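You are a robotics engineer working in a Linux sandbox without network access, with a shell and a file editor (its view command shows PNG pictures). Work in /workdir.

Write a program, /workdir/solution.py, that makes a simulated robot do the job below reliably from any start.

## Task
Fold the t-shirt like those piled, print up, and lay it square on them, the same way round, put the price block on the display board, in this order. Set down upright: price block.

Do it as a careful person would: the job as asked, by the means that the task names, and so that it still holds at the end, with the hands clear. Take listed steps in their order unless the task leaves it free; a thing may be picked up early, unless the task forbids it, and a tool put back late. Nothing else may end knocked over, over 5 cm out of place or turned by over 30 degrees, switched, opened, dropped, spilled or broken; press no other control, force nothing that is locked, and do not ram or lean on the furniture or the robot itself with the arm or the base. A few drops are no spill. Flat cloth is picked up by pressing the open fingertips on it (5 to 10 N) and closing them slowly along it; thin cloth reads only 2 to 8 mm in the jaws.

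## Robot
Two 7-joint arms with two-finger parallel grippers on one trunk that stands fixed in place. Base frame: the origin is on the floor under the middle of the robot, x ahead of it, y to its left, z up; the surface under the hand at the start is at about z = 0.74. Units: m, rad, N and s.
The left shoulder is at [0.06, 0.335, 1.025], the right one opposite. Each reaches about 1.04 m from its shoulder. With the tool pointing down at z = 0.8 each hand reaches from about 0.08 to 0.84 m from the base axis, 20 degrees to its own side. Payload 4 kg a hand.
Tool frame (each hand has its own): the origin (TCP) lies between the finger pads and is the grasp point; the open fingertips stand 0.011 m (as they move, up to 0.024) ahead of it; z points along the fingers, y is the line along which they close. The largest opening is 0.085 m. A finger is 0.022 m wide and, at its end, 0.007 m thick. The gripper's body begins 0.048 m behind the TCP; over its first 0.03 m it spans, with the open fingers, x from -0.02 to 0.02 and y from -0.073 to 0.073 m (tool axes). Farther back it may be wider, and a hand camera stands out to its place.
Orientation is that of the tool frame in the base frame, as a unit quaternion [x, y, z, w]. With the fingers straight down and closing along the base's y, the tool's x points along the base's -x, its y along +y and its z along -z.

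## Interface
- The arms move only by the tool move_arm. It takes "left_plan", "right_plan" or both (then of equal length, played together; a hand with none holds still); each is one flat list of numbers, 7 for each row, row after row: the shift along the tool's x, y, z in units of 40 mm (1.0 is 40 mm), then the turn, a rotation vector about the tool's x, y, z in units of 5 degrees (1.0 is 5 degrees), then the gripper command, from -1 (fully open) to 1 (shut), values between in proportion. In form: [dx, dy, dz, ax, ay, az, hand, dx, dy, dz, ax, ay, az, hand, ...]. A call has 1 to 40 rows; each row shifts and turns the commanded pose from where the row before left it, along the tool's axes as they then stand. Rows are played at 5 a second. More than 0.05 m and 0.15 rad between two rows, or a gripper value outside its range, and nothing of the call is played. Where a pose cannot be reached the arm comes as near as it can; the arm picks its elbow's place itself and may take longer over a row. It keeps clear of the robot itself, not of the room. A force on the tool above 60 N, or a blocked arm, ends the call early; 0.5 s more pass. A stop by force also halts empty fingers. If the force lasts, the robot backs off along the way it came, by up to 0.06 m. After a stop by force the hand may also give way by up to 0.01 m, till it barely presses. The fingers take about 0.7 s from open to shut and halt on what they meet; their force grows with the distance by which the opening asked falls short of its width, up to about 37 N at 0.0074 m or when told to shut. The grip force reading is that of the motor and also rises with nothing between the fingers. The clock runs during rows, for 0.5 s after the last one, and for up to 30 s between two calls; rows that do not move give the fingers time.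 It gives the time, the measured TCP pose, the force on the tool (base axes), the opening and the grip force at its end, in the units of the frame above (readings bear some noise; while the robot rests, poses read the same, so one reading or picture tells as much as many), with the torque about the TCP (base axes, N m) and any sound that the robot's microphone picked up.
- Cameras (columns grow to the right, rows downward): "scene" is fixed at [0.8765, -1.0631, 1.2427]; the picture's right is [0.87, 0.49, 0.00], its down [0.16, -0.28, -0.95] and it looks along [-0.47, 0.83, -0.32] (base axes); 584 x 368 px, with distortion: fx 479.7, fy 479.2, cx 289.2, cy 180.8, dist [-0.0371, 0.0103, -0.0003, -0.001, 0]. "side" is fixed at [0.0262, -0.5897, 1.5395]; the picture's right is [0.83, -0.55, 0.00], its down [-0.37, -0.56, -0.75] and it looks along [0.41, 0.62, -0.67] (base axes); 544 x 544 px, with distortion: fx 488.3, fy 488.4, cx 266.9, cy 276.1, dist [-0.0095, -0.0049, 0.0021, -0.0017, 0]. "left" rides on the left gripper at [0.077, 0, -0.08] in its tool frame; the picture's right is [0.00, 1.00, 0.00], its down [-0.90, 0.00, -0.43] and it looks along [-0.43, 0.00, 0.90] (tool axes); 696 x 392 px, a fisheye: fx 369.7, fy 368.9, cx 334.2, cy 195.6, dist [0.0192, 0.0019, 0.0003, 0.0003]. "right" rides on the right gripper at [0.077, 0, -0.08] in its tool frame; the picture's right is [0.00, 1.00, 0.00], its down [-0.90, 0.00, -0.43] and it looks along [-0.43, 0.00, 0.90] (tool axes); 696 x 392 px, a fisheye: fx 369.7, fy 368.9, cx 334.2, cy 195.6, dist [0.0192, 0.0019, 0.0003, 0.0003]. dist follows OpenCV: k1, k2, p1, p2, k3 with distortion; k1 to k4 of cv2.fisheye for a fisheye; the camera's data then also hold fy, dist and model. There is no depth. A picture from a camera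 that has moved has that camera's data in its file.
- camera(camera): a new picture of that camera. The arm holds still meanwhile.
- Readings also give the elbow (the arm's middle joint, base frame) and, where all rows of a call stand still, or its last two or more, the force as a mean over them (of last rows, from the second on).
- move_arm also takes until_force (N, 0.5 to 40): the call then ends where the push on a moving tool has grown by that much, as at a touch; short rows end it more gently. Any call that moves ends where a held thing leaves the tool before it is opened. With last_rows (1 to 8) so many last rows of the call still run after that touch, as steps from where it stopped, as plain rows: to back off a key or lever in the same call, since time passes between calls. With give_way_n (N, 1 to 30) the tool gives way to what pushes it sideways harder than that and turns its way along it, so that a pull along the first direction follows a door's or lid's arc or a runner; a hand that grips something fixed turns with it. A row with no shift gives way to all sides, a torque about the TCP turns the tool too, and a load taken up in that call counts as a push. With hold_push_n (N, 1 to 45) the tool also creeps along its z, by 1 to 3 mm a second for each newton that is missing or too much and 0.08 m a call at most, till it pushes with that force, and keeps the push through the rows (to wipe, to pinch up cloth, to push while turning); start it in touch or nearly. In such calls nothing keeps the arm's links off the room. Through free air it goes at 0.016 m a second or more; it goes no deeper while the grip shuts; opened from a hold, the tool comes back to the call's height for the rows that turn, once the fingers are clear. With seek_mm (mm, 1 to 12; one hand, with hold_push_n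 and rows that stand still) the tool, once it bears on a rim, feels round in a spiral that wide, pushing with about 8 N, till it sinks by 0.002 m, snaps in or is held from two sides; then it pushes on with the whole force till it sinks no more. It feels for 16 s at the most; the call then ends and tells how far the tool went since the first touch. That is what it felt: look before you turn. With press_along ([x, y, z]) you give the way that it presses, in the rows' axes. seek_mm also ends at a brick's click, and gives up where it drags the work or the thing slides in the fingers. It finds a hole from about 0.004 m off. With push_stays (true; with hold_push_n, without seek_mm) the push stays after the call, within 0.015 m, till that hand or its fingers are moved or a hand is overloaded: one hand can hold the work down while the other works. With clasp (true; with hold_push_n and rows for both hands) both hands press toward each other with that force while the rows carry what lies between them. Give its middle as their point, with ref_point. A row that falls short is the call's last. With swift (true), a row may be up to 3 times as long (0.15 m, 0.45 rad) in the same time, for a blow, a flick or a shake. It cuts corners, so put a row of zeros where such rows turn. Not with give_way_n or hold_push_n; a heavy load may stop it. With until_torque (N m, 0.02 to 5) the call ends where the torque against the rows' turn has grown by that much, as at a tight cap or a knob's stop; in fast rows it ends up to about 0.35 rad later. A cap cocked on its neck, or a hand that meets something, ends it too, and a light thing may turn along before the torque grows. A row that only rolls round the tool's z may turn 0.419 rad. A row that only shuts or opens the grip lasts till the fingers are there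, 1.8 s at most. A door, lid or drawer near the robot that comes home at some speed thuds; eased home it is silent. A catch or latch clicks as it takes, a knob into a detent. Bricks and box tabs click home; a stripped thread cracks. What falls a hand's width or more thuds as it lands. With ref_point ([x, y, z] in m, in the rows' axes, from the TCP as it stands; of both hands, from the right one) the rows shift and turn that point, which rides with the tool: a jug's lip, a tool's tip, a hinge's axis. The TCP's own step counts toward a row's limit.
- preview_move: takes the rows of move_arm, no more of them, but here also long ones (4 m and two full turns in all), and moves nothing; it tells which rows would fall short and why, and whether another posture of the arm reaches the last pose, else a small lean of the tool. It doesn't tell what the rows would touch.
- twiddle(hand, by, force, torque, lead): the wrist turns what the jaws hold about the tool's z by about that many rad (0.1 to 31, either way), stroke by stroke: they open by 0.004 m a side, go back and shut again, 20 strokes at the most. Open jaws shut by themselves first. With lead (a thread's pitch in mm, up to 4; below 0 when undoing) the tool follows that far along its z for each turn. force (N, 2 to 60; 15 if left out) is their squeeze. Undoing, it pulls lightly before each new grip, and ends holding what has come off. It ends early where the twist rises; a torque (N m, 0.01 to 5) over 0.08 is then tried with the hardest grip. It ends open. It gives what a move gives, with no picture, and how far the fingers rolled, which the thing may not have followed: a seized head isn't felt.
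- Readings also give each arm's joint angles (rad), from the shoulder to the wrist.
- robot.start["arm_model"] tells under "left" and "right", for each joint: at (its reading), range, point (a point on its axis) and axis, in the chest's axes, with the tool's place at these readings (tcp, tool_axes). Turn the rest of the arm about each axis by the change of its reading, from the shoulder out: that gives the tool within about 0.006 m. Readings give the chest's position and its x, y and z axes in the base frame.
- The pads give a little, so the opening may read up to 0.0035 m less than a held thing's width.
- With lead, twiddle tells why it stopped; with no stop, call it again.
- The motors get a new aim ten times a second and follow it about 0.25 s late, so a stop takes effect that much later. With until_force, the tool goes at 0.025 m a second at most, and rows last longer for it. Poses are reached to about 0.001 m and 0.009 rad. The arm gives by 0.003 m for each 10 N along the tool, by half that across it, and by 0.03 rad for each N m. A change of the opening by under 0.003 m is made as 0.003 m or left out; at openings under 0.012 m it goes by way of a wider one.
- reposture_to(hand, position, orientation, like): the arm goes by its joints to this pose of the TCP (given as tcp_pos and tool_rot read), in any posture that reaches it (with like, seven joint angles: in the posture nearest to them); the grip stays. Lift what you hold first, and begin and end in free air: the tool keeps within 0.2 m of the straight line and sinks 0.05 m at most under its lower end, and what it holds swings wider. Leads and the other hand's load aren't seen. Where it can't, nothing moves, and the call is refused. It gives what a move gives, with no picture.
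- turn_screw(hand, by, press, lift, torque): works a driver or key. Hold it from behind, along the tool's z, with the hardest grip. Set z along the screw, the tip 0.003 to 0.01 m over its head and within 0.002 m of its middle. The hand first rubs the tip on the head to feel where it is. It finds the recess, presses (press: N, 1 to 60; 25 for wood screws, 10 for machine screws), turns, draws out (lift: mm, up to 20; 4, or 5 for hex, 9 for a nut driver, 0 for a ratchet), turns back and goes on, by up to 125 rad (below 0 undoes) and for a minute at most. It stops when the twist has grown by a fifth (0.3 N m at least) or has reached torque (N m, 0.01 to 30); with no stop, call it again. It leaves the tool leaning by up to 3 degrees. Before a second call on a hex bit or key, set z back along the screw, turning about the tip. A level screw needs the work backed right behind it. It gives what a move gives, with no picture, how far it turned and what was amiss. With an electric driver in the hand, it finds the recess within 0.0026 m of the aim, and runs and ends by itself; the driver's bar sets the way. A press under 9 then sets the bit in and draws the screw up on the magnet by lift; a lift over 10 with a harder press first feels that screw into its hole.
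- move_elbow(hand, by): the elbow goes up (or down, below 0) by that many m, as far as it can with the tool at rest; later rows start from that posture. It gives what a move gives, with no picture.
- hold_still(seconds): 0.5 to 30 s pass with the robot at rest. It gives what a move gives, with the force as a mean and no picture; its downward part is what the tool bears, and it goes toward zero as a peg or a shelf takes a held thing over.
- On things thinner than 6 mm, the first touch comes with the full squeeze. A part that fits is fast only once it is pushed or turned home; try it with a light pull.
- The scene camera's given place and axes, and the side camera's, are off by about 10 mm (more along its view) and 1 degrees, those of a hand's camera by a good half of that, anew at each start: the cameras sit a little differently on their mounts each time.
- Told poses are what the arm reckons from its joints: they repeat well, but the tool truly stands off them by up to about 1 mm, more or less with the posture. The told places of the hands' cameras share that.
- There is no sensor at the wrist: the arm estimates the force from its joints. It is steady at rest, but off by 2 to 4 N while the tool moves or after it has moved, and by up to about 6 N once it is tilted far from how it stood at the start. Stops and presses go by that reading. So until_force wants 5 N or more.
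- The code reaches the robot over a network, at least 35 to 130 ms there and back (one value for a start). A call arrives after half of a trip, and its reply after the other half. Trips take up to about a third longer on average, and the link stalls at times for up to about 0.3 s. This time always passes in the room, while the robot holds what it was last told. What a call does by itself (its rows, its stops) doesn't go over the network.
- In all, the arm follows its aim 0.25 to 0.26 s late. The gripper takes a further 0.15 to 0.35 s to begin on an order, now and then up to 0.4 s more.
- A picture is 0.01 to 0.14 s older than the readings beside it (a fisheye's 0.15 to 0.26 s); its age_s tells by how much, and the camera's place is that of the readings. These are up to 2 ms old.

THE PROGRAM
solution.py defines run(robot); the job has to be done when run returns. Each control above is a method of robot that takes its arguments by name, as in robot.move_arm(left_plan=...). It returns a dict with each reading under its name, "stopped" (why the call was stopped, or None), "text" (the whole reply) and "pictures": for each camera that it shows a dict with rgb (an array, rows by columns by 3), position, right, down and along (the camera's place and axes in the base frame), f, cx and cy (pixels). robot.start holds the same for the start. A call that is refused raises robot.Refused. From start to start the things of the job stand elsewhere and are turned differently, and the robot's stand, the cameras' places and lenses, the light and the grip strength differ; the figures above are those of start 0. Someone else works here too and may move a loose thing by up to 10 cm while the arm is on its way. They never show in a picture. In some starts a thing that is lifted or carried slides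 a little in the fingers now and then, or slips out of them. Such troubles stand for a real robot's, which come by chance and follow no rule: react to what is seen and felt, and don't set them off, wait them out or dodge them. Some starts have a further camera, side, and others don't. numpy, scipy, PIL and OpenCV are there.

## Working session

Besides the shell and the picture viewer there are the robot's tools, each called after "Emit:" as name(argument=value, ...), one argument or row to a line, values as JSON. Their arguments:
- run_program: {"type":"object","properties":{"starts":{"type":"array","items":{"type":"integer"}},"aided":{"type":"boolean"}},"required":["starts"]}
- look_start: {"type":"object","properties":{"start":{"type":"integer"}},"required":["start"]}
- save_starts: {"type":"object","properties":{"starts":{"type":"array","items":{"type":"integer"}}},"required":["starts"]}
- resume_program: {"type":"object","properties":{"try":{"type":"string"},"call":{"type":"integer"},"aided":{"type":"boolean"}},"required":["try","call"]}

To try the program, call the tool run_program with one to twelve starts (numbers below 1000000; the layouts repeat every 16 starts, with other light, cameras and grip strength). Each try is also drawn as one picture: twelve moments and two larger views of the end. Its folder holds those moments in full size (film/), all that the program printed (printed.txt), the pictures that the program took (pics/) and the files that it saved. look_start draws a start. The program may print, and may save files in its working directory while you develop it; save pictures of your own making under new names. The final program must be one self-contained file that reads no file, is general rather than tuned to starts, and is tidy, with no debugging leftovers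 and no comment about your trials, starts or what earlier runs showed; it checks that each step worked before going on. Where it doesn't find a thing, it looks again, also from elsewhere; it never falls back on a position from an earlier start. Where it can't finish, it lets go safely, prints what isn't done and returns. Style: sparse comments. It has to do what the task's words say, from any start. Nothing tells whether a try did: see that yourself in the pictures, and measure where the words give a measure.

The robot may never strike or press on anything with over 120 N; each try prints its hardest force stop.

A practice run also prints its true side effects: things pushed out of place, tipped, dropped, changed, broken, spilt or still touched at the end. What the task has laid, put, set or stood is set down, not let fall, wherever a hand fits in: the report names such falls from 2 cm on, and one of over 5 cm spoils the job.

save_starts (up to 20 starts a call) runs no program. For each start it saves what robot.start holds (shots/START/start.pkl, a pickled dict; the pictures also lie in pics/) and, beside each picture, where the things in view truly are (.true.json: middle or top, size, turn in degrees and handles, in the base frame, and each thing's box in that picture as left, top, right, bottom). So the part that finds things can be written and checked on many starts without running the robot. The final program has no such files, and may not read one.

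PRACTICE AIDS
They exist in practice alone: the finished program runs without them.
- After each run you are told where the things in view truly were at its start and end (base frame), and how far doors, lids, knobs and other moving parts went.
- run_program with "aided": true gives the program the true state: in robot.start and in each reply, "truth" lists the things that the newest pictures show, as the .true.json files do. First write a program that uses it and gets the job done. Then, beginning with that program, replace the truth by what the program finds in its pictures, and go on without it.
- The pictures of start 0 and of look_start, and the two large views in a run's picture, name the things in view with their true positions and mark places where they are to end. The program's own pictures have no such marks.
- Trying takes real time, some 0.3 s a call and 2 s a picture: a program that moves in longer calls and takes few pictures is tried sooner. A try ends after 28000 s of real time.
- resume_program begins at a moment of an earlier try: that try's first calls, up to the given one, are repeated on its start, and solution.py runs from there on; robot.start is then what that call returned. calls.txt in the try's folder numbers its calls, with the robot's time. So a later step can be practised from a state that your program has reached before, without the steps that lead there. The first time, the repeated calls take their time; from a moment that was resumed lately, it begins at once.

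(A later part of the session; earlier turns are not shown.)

View /tmp/m1.jpg

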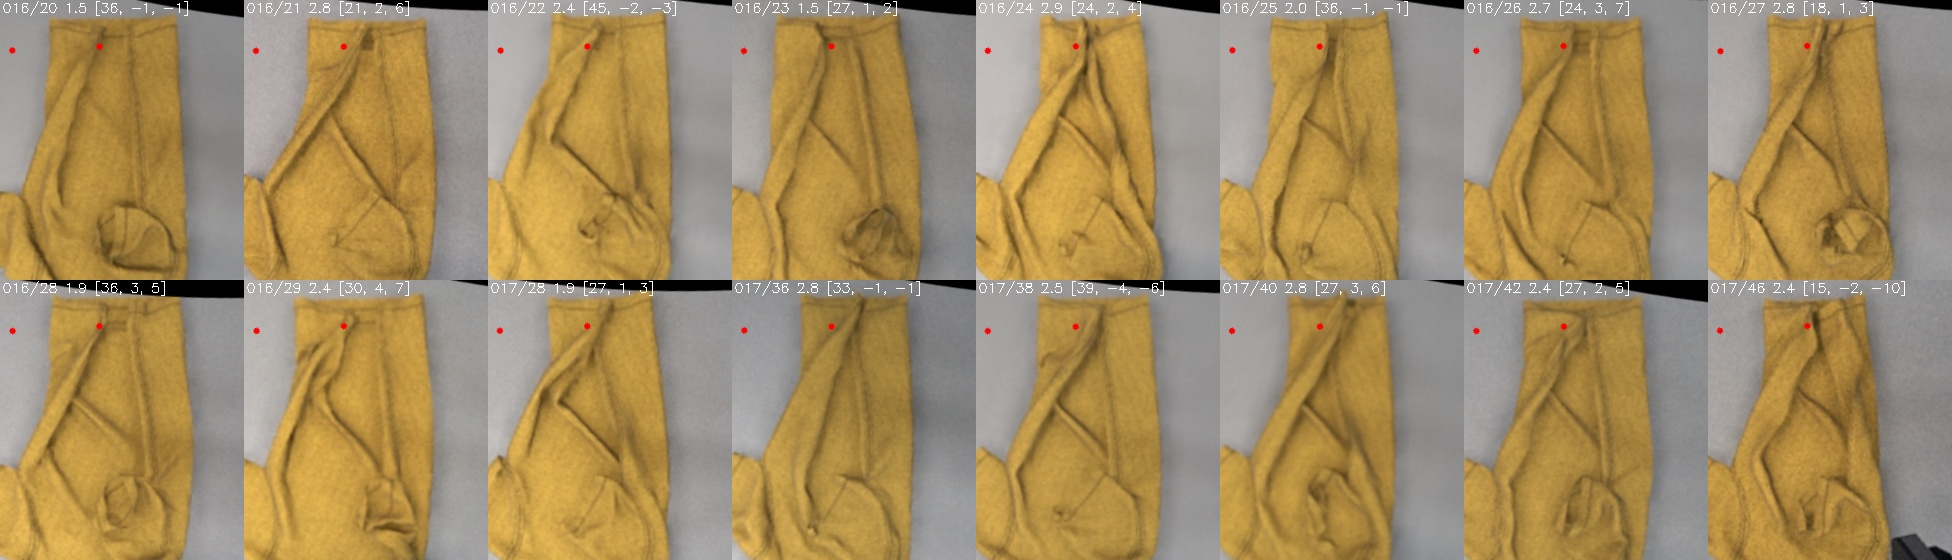

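```bash
cd /workdir && ls && wc -l src/*.py dev/*.py && cat src/a_head.py src/b_arm.py
```

```text
dev
pics
runs
shots
solution.py
src
start0
    40 src/a_head.py
   204 src/b_arm.py
   195 src/c_view.py
    37 src/d_shapes.py
    94 src/e_scene.py
   280 src/f_fold.py
    89 src/g_block.py
   108 dev/core0.py
   171 dev/core1.py
    66 dev/dbg.py
    18 dev/e1.py
    14 dev/e2.py
    32 dev/e3.py
    51 dev/e4.py
    79 dev/e5.py
   295 dev/e_job_011.py
   337 dev/e_job_012.py
   301 dev/e_job_013.py
     8 dev/ed.py
    51 dev/fake.py
     2 dev/ids.py
     1 dev/idtab.py
   212 dev/j1.py
   212 dev/j2.py
   246 dev/j3.py
    38 dev/lib.py
    18 dev/mont.py
    11 dev/off.py
    48 dev/p1.py
    38 dev/stages.py
    17 dev/tab.py
    27 dev/tops.py
    17 dev/util.py
    42 dev/v1.py
     8 dev/var.py
    26 dev/vis0.py
  3433 total
"""Fold the t-shirt onto its pile, then stand the price block on the display board."""
from contextlib import suppress
from itertools import combinations

import cv2
import numpy as np
from scipy.ndimage import map_coordinates
from scipy.optimize import least_squares, minimize
from scipy.spatial.transform import Rotation as Rot

HANDS = ("left", "right")
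SIDE = {"left": 1, "right": -1}
OTHER = {"left": "right", "right": "left"}
SHOULDER = {h: np.array([0.06, 0.335 * SIDE[h], 1.025]) for h in HANDS}
UPPER_ARM, FOREARM = 0.4208, 0.3143
TABLE = 0.74
OPEN = 0.085


def unit(deg):
    return np.array([np.cos(np.radians(deg)), np.sin(np.radians(deg))])


def azim(v):
    return float(np.degrees(np.arctan2(v[1], v[0])))


def wrap(deg, half=180):
    return (deg + half) % (2 * half) - half


def norm(v):
    return float(np.linalg.norm(v))


def axes(deg):
    """Rows: the direction deg and the direction to its left."""
    return np.array([unit(deg), unit(deg + 90)])


# ---------------------------------------------------------------- hand poses
# A pose is [x, y, height, lean x, lean y, spin, opening]: the middle between the fingertips, the height of their
# lowest corner over the table, the way the fingers point off the vertical (degrees), the side that the camera
# is on (degrees), and the opening.

def pose(xy, z, lean=(0, 0), spin=0, opening=0):
    return np.array([xy[0], xy[1], z, lean[0], lean[1], spin, opening], float)


def alter(s, xy=None, z=None, lean=None, spin=None, opening=None, by=(0, 0), up=0):
    old = (s[:2], s[2], s[3:5], s[5], s[6])
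    s = pose(*(o if n is None else n for o, n in zip(old, (xy, z, lean, spin, opening))))
    s[:3] += [by[0], by[1], up]
    return s


def tool_axes(lean, spin):
    turn = Rot.from_rotvec([lean[1], -lean[0], 0], degrees=True) * Rot.from_euler("z", spin, degrees=True)
    return turn.as_matrix() * [1, -1, -1]


def tip_offset(tool, opening):
    """From the TCP to the point that a pose gives."""
    ahead = 0.024 - 0.057 * (1 - np.sqrt(1 - ((opening / 2 - 0.005) / 0.057) ** 2))
    drop = abs(tool[2, 0]) * 0.011 + abs(tool[2, 1]) * (opening / 2 + 0.007)
    return tool[:, 2] * ahead - [0, 0, drop + TABLE]


def tcp_of(s):
    tool = tool_axes(s[3:5], s[5])
    return s[:3] - tip_offset(tool, s[6]), tool


def joints_of(hand, tcp, tool):
    """Where the elbow, when it is up, and the wrist are, from the shoulder."""
    wrist = tcp - 0.31 * tool[:, 2] - SHOULDER[hand]
    span = norm(wrist)
    out = wrist / span
    up = np.array([0, 0, 1.0]) - out[2] * out
    dip = np.arccos(np.clip((span ** 2 + FOREARM ** 2 - UPPER_ARM ** 2) / (2 * span * FOREARM), -1, 1))
    return wrist - FOREARM * (np.cos(dip) * out - np.sin(dip) * up / norm(up)), wrist


def strain(hand, s):
    """How far the arm is overstretched, and how far it is cramped (in reach: both 0 or less)."""
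    tcp, tool = tcp_of(s)
    elbow, wrist = joints_of(hand, tcp, tool)
    span = norm(wrist)
    bend = np.arccos(np.clip((wrist - elbow) @ tool[:, 2] / FOREARM, -1, 1)) if span > 0.4 else 0
    return max(span - 0.705, 0.2 * (bend - 1.88)), 0.32 - span


def fit(hand, s):
    """The pose, leant outward or inward just as far as the arm's reach asks, and drawn in if that won't do."""
    far, cramped = strain(hand, s)
    if max(far, cramped) <= 0:
        return s
    out = s[:3] + [0, 0, TABLE] - SHOULDER[hand]
    if far > 0:
        which, utmost = 0, unit(azim(out)) * azim([-out[2], norm(out[:2])])
    else:
        which, utmost = 1, s[3:5] - 70 * unit(azim(out))
    low, high = s[3:5], utmost
    for _ in range(9):
        middle = (low + high) / 2
        if strain(hand, alter(s, lean=middle))[which] > 0:
            low = middle
        else:
            high = middle
    s = alter(s, lean=high)
    return alter(s, by=-unit(azim(out)) * max(strain(hand, s)[0] - 0.015, 0))


def level_pose(hand, xy, z, closing, opening, lean=(0, 0), spin_near=None):
    """The pose in reach, with both fingertips level, that is nearest to the closing line and the lean asked."""
    near = azim(xy - SHOULDER[hand][:2]) if spin_near is None else spin_near
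    spin = near + wrap(closing + 90 - near, 90)
    pitch = np.dot(lean, unit(spin))
    options = sorted(((t, p) for t in range(-60, 61, 6) for p in range(-60, 61, 3)),
                     key=lambda o: o[0] ** 2 + 0.5 * (o[1] - pitch) ** 2)
    for turn, p in options:
        s = pose(xy, z, p * unit(spin + turn), spin + turn, opening)
        wrist = SHOULDER[hand] + joints_of(hand, *tcp_of(s))[1]
        if max(strain(hand, s)) <= 0 and norm((wrist - SHOULDER[OTHER[hand]])[:2]) > 0.24:
            return s
    return fit(hand, pose(xy, z, lean, spin, opening))


class Trouble(Exception):
    """A step did not work."""


class Arms:
    def __init__(self, robot):
        self.robot = robot
        self.reading = robot.start
        self.aim, self.at = {}, {}
        for h in HANDS:
            self.take_stock(h, min(self.width(h), OPEN))

    def tcp(self, hand):
        return np.array(self.reading[hand + "_tcp_pos"], float), Rot.from_quat(self.reading[hand + "_tool_rot"]).as_matrix()

    def width(self, hand):
        return self.reading[hand + "_gripper_width"]

    def force(self, hand):
        return np.array(self.reading[hand + "_ft_force"], float)

    def take_stock(self, hand, opening):
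        tcp, tool = self.aim[hand] = self.tcp(hand)
        lean = np.degrees(np.arccos(np.clip(-tool[2, 2], -1, 1))) * unit(azim(tool[:, 2]))
        spin = azim((tool_axes(lean, 0) * [1, -1, -1]).T @ tool[:, 0])
        near = azim(tcp - SHOULDER[hand]) - SIDE[hand] * np.degrees(self.reading[hand + "_joint angles"][6])
        if hand in self.at:
            near = self.at[hand][5]
        tip = tcp + tip_offset(tool, opening)
        self.at[hand] = pose(tip, tip[2], lean, near + wrap(spin - near), opening)

    def holds(self, hand):
        return self.at[hand][6] == 0 and self.width(hand) > 0.001

    def play(self, tracks, **options):
        """Plays one pose a row for each hand. False if the robot stopped or fell short."""
        for first in range(0, len(next(iter(tracks.values()))), 40):
            plans = {}
            for h, track in tracks.items():
                rows = []
                for s in track[first:first + 40]:
                    (p, tool), (q, turned) = self.aim[h], tcp_of(s)
                    turn = Rot.from_matrix(tool.T @ turned).as_rotvec(degrees=True)
                    rows += [*(tool.T @ (q - p) / 0.04), *(turn / 5), np.clip(1 - 2 * s[6] / OPEN, -1, 1)]
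                    self.aim[h], self.at[h] = (q, turned), s
                plans[h + "_plan"] = [float(v) for v in rows]
            self.reading = self.robot.move_arm(**plans, **options)
            cut_short = self.reading["stopped"] or "out of reach" in self.reading["text"]
            if cut_short or any(norm(self.tcp(h)[0] - self.aim[h][0]) > 0.02 for h in tracks):
                for h, track in tracks.items():
                    self.take_stock(h, min((s[6] for s in track), key=lambda o: abs(o - self.width(h))))
                return False
        return True

    def rows(self, ways, step, limit):
        tracks = {h: [self.at[h]] for h in ways}
        for k in range(max(len(way) for way in ways.values())):
            ends = {h: (tracks[h][-1], fit(h, way[min(k, len(way) - 1)])) for h, way in ways.items()}
            n = 1 + int(max(max(norm(b[:3] - a[:3]) / step, norm(b[3:6] - a[3:6]) / (8 * limit)) for a, b in ends.values()))
            for n in range(n, n + 60):
                legs = {h: [a + (b - a) * t for t in np.linspace(0, 1, n + 1)] for h, (a, b) in ends.items()}
                for h, leg in legs.items():
                    slack = leg[0] - fit(h, leg[0])
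                    legs[h] = [fit(h, s) + slack * (1 - i / n) for i, s in enumerate(leg)]
                frames = [[tcp_of(s) for s in leg] for leg in legs.values()]
                if all(norm(p - q) < 0.05 * limit and Rot.from_matrix(a.T @ b).magnitude() < 0.15 * limit
                       for leg in frames for (p, a), (q, b) in zip(leg, leg[1:])):
                    break
            for h in ways:
                tracks[h] += legs[h][1:]
        return {h: track[1:] for h, track in tracks.items()}

    def go(self, ways, step=0.045, **options):
        """ways: for each hand its poses in turn. step: metres a row."""
        for _ in range(4):
            tracks = self.rows(ways, step, 2.4 if options.get("swift") else 0.98)
            if self.play(tracks, **options):
                return
            if "out of reach" not in self.reading["text"]:
                break
            done = sum(np.linalg.norm((np.array(t) - self.at[h])[:, :3], axis=1) for h, t in tracks.items()).argmin()
            ways = {h: track[done:] for h, track in tracks.items()}
            self.raise_elbows(0.01)
        raise Trouble(self.reading["stopped"] or "a hand did not get there")

    def hurry(self, ways):
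        self.go(ways, 0.08, swift=True)

    def together(self, *stops, step=0.045):
        """Each stop gives a pose for each hand."""
        self.go({h: [stop[h] for stop in stops] for h in stops[0]}, step)

    def feel(self, hand, s, force):
        """Moves toward the pose till something is touched. False if nothing was."""
        return not self.play(self.rows({hand: [s]}, 0.003, 0.98), until_force=force)

    def raise_elbows(self, allowed=0.04):
        for h in HANDS:
            sag = SHOULDER[h][2] + joints_of(h, *self.aim[h])[0][2] - self.reading[h + "_elbow"][2]
            if sag > allowed:
                with suppress(self.robot.Refused):
                    self.reading = self.robot.move_elbow(hand=h, by=float(min(sag - 0.003, 0.2)))

    def untwist(self):
        """Brings an arm that has wound itself up back to the plain posture."""
        for h in HANDS:
            q = self.reading[h + "_joint angles"]
            if min(q[1], q[5]) < 0 or max(abs(q[0]), abs(q[2]), abs(q[4])) > 1.5:
                tcp, tool = self.aim[h]
                with suppress(self.robot.Refused):
                    self.reading = self.robot.reposture_to(
                        hand=h, position=tcp.tolist(), orientation=Rot.from_matrix(tool).as_quat().tolist(),
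                        like=[0, 0.6, -0.4, 1.6, 0.25, 1.0, 0])
                    self.take_stock(h, self.at[h][6])
```

```bash
cd /workdir && cat src/f_fold.py
```

```text
# ---------------------------------------------------------------- folding

def facing(frame, hand, place, z, forward=0, inward=25, spin=90):
    """The pose of one of two hands that hold an edge between them."""
    lean = forward * frame.ahead - SIDE[hand] * inward * frame.left
    return pose(frame.world(place), z, lean, frame.angle - SIDE[hand] * spin)


def swing(s, to, top, end, lean):
    """The poses that carry a pinched edge over in an arc."""
    return [alter(s, by=((1 - np.cos(np.pi * t)) / 4 + t / 2) * (to - s[:2]), z=top * np.sin(np.pi * t) + end * t,
                  lean=s[3:5] + (lean - s[3:5]) * t, opening=0) for t in np.arange(1, 7) / 6]


def shows_print(shirt):
    return (shirt.mask & shirt.map.print).sum() * shirt.map.cell ** 2 > 0.001


def side_reach(shirt, body, side, start, end):
    """How far the cloth reaches to one side between two distances from the neck."""
    along, across = body.own(shirt.outline).T
    return (side * across[(along > start) & (along < end)]).max(initial=0)


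def hem_frame(shirt, bench, end):
    """The frame of a hem at the shirt's near (-1) or far (1) end, how well it fits there, and that end."""
    reach = (farthest(shirt.outline, end * bench.ahead) - shirt.middle) @ bench.ahead
    return *shirt.match(HEM * [end, 1], Frame(shirt.middle + reach * bench.ahead, bench.angle)), end


def flat_frame(shirt, bench):
    """The spread shirt's frame, from the back of the neck to the middle of the hem, and how well its cut fits."""
    rough, share = shirt.match(BODY, Frame(shirt.middle - 0.19 * bench.ahead, bench.angle))
    if share < 0.6:
        return rough, share
    outline = rough.own(shirt.outline)
    tips = [farthest(outline[abs(outline[:, 1] - side * 0.065) < 0.04], [-1, side * 0.15]) for side in (1, -1)]
    hem = [farthest(outline, [1, side]) for side in (1, -1)]
    neck = np.mean(tips, 0) + [0.008, 0]
    return Frame(rough.world(neck), rough.angle + azim(np.mean(hem, 0) - neck)), share


def strip_frame(shirt, body):
    """The frame of the chest: from the back of the neck down the middle between the folded sides."""
    stations = np.arange(0.06, 0.23, 0.02)
    middles = [sum(side * side_reach(shirt, body, side, s - 0.01, s + 0.01) for side in (1, -1)) / 2 for s in stations]
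    slope, offset = np.polyfit(stations, middles, 1)
    return at_neck(shirt, Frame(body.world([0, offset]), body.angle + np.degrees(slope)))


def at_neck(shirt, frame):
    """The frame, slid along itself to the back of the neck."""
    outline = frame.own(shirt.outline)
    top = np.mean([outline[outline[:, 1] * side > 0.02, 0].min(initial=LENGTH) for side in (1, -1)])
    return Frame(frame.world([top + 0.008, 0]), frame.angle)


class Folding:
    def __init__(self, scene):
        self.scene, self.arms = scene, scene.arms

    def see(self, along=0.18, height=0.56, level=0.008):
        return self.scene.see_shirt(self.scene.bench.world([along, 0]), height, level)

    def approach(self, spots):
        self.arms.hurry({h: [alter(spots[h], up=0.1) if h in spots else self.scene.parked(h)] for h in HANDS})

    def pinch(self, spots, inside):
        """Pinches up the cloth at the poses; after a miss, a little farther toward the place inside."""
        a = self.arms
        a.raise_elbows()
        for _ in range(3):
            a.go({h: [alter(s, up=0.04), alter(s, up=0.012), s, s] + [alter(s, opening=0)] * 2 for h, s in spots.items()})
            missed = {h: s for h, s in spots.items() if not a.holds(h)}
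            if not missed:
                return
            a.go({h: [alter(a.at[h], up=0.02), alter(s, up=0.04)] for h, s in missed.items()})
            spots = {h: alter(s, by=0.006 * unit(azim(inside - s[:2]))) for h, s in missed.items()}
        raise Trouble("the fingers caught no cloth")

    def carry(self, *stops, step=0.045):
        self.arms.together(*stops, step=step)
        if not all(self.arms.holds(h) for h in stops[0]):
            raise Trouble("the cloth slipped from the fingers")

    def let_go(self, wipes, opening=0.025, rise=0.003):
        """Opens the fingers and wipes the pinched edge flat on the way out."""
        ways = {}
        for h, wipe in wipes.items():
            s = alter(self.arms.at[h], opening=opening)
            ways[h] = [s, s, s, alter(s, by=wipe, up=rise), alter(s, by=wipe * (1 + 0.02 / (norm(wipe) + 1e-6)), up=0.07)]
        self.arms.go(ways)

    def is_edge(self, hand, place):
        """Whether the hand's camera still shows the cloth's edge at the place."""
        chart = Map(self.scene.view(hand), place, 0.025, 0.004)
        return 0.1 < chart.cloth.mean() < 0.9

    def lay_by_cuffs(self, heap):
        """Hangs the shirt from the two corners that lie farthest apart and lays it out away from the robot."""
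        a, bench = self.arms, self.scene.bench
        cuffs = max(combinations(heap.corners(), 2), key=lambda c: norm(c[0][0] - c[1][0]))
        cuffs = dict(zip(HANDS, sorted((Frame(*c[:2]) for c in cuffs), key=lambda c: -c.origin[1])))
        spots = {h: level_pose(h, c.world([0.012, -0.006]), 0, c.angle + 90, 0.03) for h, c in cuffs.items()}
        a.hurry({"right": [alter(spots["right"], z=0.16, by=[0.02, -0.1], opening=OPEN)]})
        a.raise_elbows(0.015)
        a.hurry({"left": [alter(spots["left"], z=0.16, by=[0, 0.15]), alter(spots["left"], z=0.07, by=[0, 0.03])]})
        self.pinch({"left": spots["left"]}, heap.middle)
        self.is_edge("right", spots["right"][:2])
        self.pinch({"right": spots["right"]}, heap.middle)

        def stop(along, z, half=0.225, forward=0):
            return {h: facing(bench, h, [along, side * half], z, forward, 15, 92 - 8 * side) for h, side in SIDE.items()}

        up = {"left": alter(a.at["left"], z=0.11, by=[0, 0.08]), "right": alter(a.at["right"], z=0.13)}
        self.carry(up, stop(0.12, 0.38, 0.205), stop(0.0, 0.41, forward=10), *[stop(-0.03, 0.41, forward=10)] * 2)
        a.raise_elbows()
        self.carry(stop(-0.02, 0.36, forward=10), stop(0.06, 0.28), stop(0.25, 0.1), stop(0.36, 0.012), step=0.035)
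        self.let_go({h: 0.015 * bench.ahead for h in HANDS}, 0.03)

    def lay_by_hem(self, shirt, hem, end):
        """Hangs the shirt from its hem, which lies at its near (-1) or far (1) end, and lays it out, neck first."""
        a, bench = self.arms, self.scene.bench
        outline = hem.own(shirt.outline)
        spots = {h: level_pose(h, hem.world(farthest(outline, [end, side]) - [end * 0.009, side * 0.012]), 0, hem.angle,
                               0.034, -side * 15 * hem.left, -75 * side) for h, side in SIDE.items()}
        self.approach(spots)
        self.pinch(spots, shirt.middle)
        half = norm(a.at["left"][:2] - a.at["right"][:2]) / 2 + 0.007

        def stop(along, z, forward=0):
            return {h: facing(bench, h, [along, side * half], z, forward, 15) for h, side in SIDE.items()}

        up = {h: alter(a.at[h], z=0.06, by=-end * 0.015 * hem.ahead + side * 0.007 * hem.left) for h, side in SIDE.items()}
        self.carry(up, stop(0.2 + 0.08 * end, 0.27), stop(0.14, 0.47, 10), stop(-0.06, 0.47, 10))
        a.raise_elbows()
        self.carry(stop(-0.05, 0.42, 10), stop(0.08, 0.28), stop(0.28, 0.09), stop(0.38, 0.03), stop(0.425, 0.006))
        self.let_go({h: 0.03 * bench.ahead for h in HANDS})

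    def spread(self, shirt):
        """Lays the shirt out flat, print down, its neck toward the robot."""
        bench = self.scene.bench
        for attempt in range(8):
            body, share = flat_frame(shirt, bench)
            sleeves = min(side_reach(shirt, body, side, 0, 0.22) for side in (1, -1))
            if not shows_print(shirt) and share > 0.9 - 0.025 * attempt and sleeves > 0.215 - 0.01 * attempt:
                return shirt, body
            hem, share, end = max((hem_frame(shirt, bench, end) for end in (-1, 1)), key=lambda found: found[1])
            if share > 0.6:
                self.lay_by_hem(shirt, hem, end)
            else:
                self.lay_by_cuffs(shirt)
            shirt = self.see(level=0.005)
        raise Trouble("the t-shirt would not lie flat")

    def turn_in(self, hand, shirt, body, spot, to, closing, end, arc):
        """Carries a spot of the hand's side of the shirt over to another; both are (from the neck, outward)."""
        side, out = SIDE[hand], SIDE[hand] * body.left
        s = level_pose(hand, body.world(np.multiply(spot, [1, side])), 0, body.angle + side * closing, 0.032, spin_near=0)
        self.approach({hand: s})
        self.pinch({hand: s}, shirt.middle)
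        top = arc * max(spot[1] - to[1], 0.11) / 2
        self.carry(*({hand: w} for w in swing(s, body.world(np.multiply(to, [1, side])), top, end, 35 * out)))
        self.let_go({hand: -0.02 * out})

    def fold_side(self, hand, shirt, body):
        side, half = SIDE[hand], PILE_SIZE[1] / 2
        span = side_reach(shirt, body, side, 0, 0.22)
        for attempt in range(5):
            outline = body.own(shirt.outline) * [1, side]
            skirt, sleeve = side_reach(shirt, body, side, 0.27, 0.5), side_reach(shirt, body, side, 0, 0.27)
            if attempt == 0 and P["o"] == "sc":
                edge = side_reach(shirt, body, side, 0.37, 0.39)
                self.turn_in(hand, shirt, body, [0.38, edge - 0.01], [0.386, P["to"]], 90, 0.008, 0.9)
            elif attempt == 1 and P["o"] == "cs":
                corner = farthest(outline, [1, 1]) - [0.03, 0.011]
                self.turn_in(hand, shirt, body, corner, [0.405, P["to"] + 0.005], 90, 0.008, 0.9)
            elif sleeve > half + 0.022:
                cuff = farthest(outline[outline[:, 0] < 0.27], unit(100))
                reach = span if attempt <= 1 else cuff[1]
                self.turn_in(hand, shirt, body, cuff - [-0.002, 0.013], [0.108, 2 * P["half"] + 0.018 - reach], 75, 0.016, P["arc"])
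            elif skirt > half + 0.022:
                bulge = farthest(outline[outline[:, 0] > 0.27], unit(90))
                self.turn_in(hand, shirt, body, bulge - [0, 0.01], [bulge[0], 2 * half - bulge[1]], 90, 0.01, 0.9)
            else:
                return shirt, body
            shirt = self.see()
            if hand == "right":
                body, _ = shirt.match(BODY[BODY[:, 1] > -0.07], body, range(-8, 9, 4))
        raise Trouble("a side of the t-shirt would not stay folded")

    def fold_in_half(self, shirt, body):
        a = self.arms
        outline = body.own(shirt.outline)
        spots = {h: level_pose(h, body.world(farthest(outline, [1, side]) - [0.011, side * 0.018]), 0, body.angle, 0.038,
                               -side * 25 * body.left, -80 * side) for h, side in SIDE.items()}
        self.approach(spots)
        self.pinch(spots, shirt.middle)
        half = norm(a.at["left"][:2] - a.at["right"][:2]) / 2 + 0.002
        extra = {h: body.own(a.at[h][:2])[0] - 0.405 for h in HANDS}

        def stop(along, z, forward=0):
            return {h: facing(body, h, [along + extra[h] * (along - 0.22) / 0.19, side * half], z, forward)
                    for h, side in SIDE.items()}

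        self.carry({h: alter(a.at[h], z=0.05, by=-0.02 * body.ahead) for h in HANDS}, stop(0.33, 0.12), stop(0.22, 0.15))
        a.raise_elbows()
        self.carry(stop(0.11, 0.12, 5), stop(P["hx"] + 0.025, 0.065, 10), stop(P["hx"], 0.024, 15))
        self.let_go({h: np.zeros(2) for h in HANDS}, 0.035)

    def see_collar(self, view):
        """Where the neck of the topmost shirt lies on the pile."""
        pile = self.scene.pile
        chart = Map(view, pile.world([0.07, 0]), 0.14, PILE_TOP + 0.015)
        collar, strength = chart.search(chart.seams(), COLLAR, pile.angle + np.arange(168, 193, 4), pile.world([0.1, 0]), 0.05)
        return pile.own(collar.origin), strength

    def lay_on_pile(self, shirt, body):
        """Hangs the packet from its fold and lays it, collar first, toward the robot, which turns it print up."""
        a, pile = self.arms, self.scene.pile
        body = at_neck(shirt, body)
        outline = body.own(shirt.outline)
        fold = outline[outline[:, 0] > outline[:, 0].max() - 0.05]
        spots = {}
        for h, side in SIDE.items():
            across = side * ((side * fold[:, 1]).max() - 0.02)
            edge = fold[abs(fold[:, 1] - across) < 0.01, 0].max()
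            spots[h] = level_pose(h, body.world([edge - 0.015, across]), 0, body.angle, 0.045, -side * 25 * body.left, -80 * side)
        self.approach(spots)
        self.pinch(spots, shirt.middle)
        grip = {h: body.own(a.at[h][:2]) for h in HANDS}
        hang, middle = (grip["left"] + grip["right"]) / 2
        goal = Frame(pile.world([0.008 - hang / 2, middle / 2]), pile.angle)

        def lifted(along, z):
            return {h: facing(body, h, [along, grip[h][1]], z + grip[h][0] - hang) for h in HANDS}

        def stop(along, z, forward=20):
            steep = min(z / hang, 1)
            return {h: facing(goal, h, [along - (x - hang) * np.sqrt(1 - steep ** 2), y - middle],
                              PILE_TOP + z + (x - hang) * steep, forward) for h, (x, y) in grip.items()}

        self.carry({h: alter(a.at[h], z=0.07, by=-0.02 * body.ahead) for h in HANDS},
                   lifted(0.12, 0.17), lifted(0.06, 0.24), lifted(0.06, 0.3))
        for last in (False, False, True):
            a.raise_elbows()
            self.carry(stop(hang + 0.05, hang + 0.05), *[stop(hang + 0.05, hang + 0.03)] * 6)
            self.carry(stop(hang + 0.028, hang - 0.005), stop(hang - 0.047, hang - 0.04), stop(0.07, 0.115),
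                       stop(0.012, 0.045, 10), step=0.03)
            off = np.mean([self.see_collar(self.scene.view(h))[0][1] for h in HANDS])
            if last or abs(off) < 0.008:
                break
            self.carry(stop(0.07, 0.115), stop(hang - 0.047, hang - 0.02), stop(hang, hang + 0.05))
            goal = Frame(goal.origin, goal.angle - np.degrees(0.8 * off / hang))
        self.carry(stop(0, 0.012, 35), step=0.03)
        self.let_go({h: -P["wipe"][0] * pile.ahead for h in HANDS}, 0.035, P["wipe"][1])
        a.go({h: [alter(a.at[h], z=0.22, by=[0.05, 0.04 * side], lean=(0, -20 * side))] for h, side in SIDE.items()})

    def run(self):
        scene = self.scene
        shirt, body = self.spread(scene.see_shirt(scene.survey(), 0.34, 0.004))
        for hand in ("right", "left"):
            shirt, body = self.fold_side(hand, shirt, body)
        body = strip_frame(shirt, body)
        self.fold_in_half(shirt, body)
        scene.see_pile(scene.pile.origin)
        shirt = self.see(0.13, 0.4, 0.012)
        self.lay_on_pile(shirt, body)
        self.see_collar(scene.look("left", scene.pile.origin, 0.45))
        scene.robot.camera(camera="scene")
        if P["press"]:
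            for y in (0.055, -0.055, 0):
                s = level_pose("left", scene.pile.world([-0.095, y]), PILE_TOP + 0.005, scene.pile.angle + 90, 0.025, spin_near=0)
                self.arms.go({"left": [alter(s, up=0.06), s, s, s]}, 0.03)
                log(self.arms, "block")
                self.arms.go({"left": [alter(s, up=0.06)]})
            scene.look("left", scene.pile.origin, 0.45)
            scene.robot.camera(camera="scene")
```

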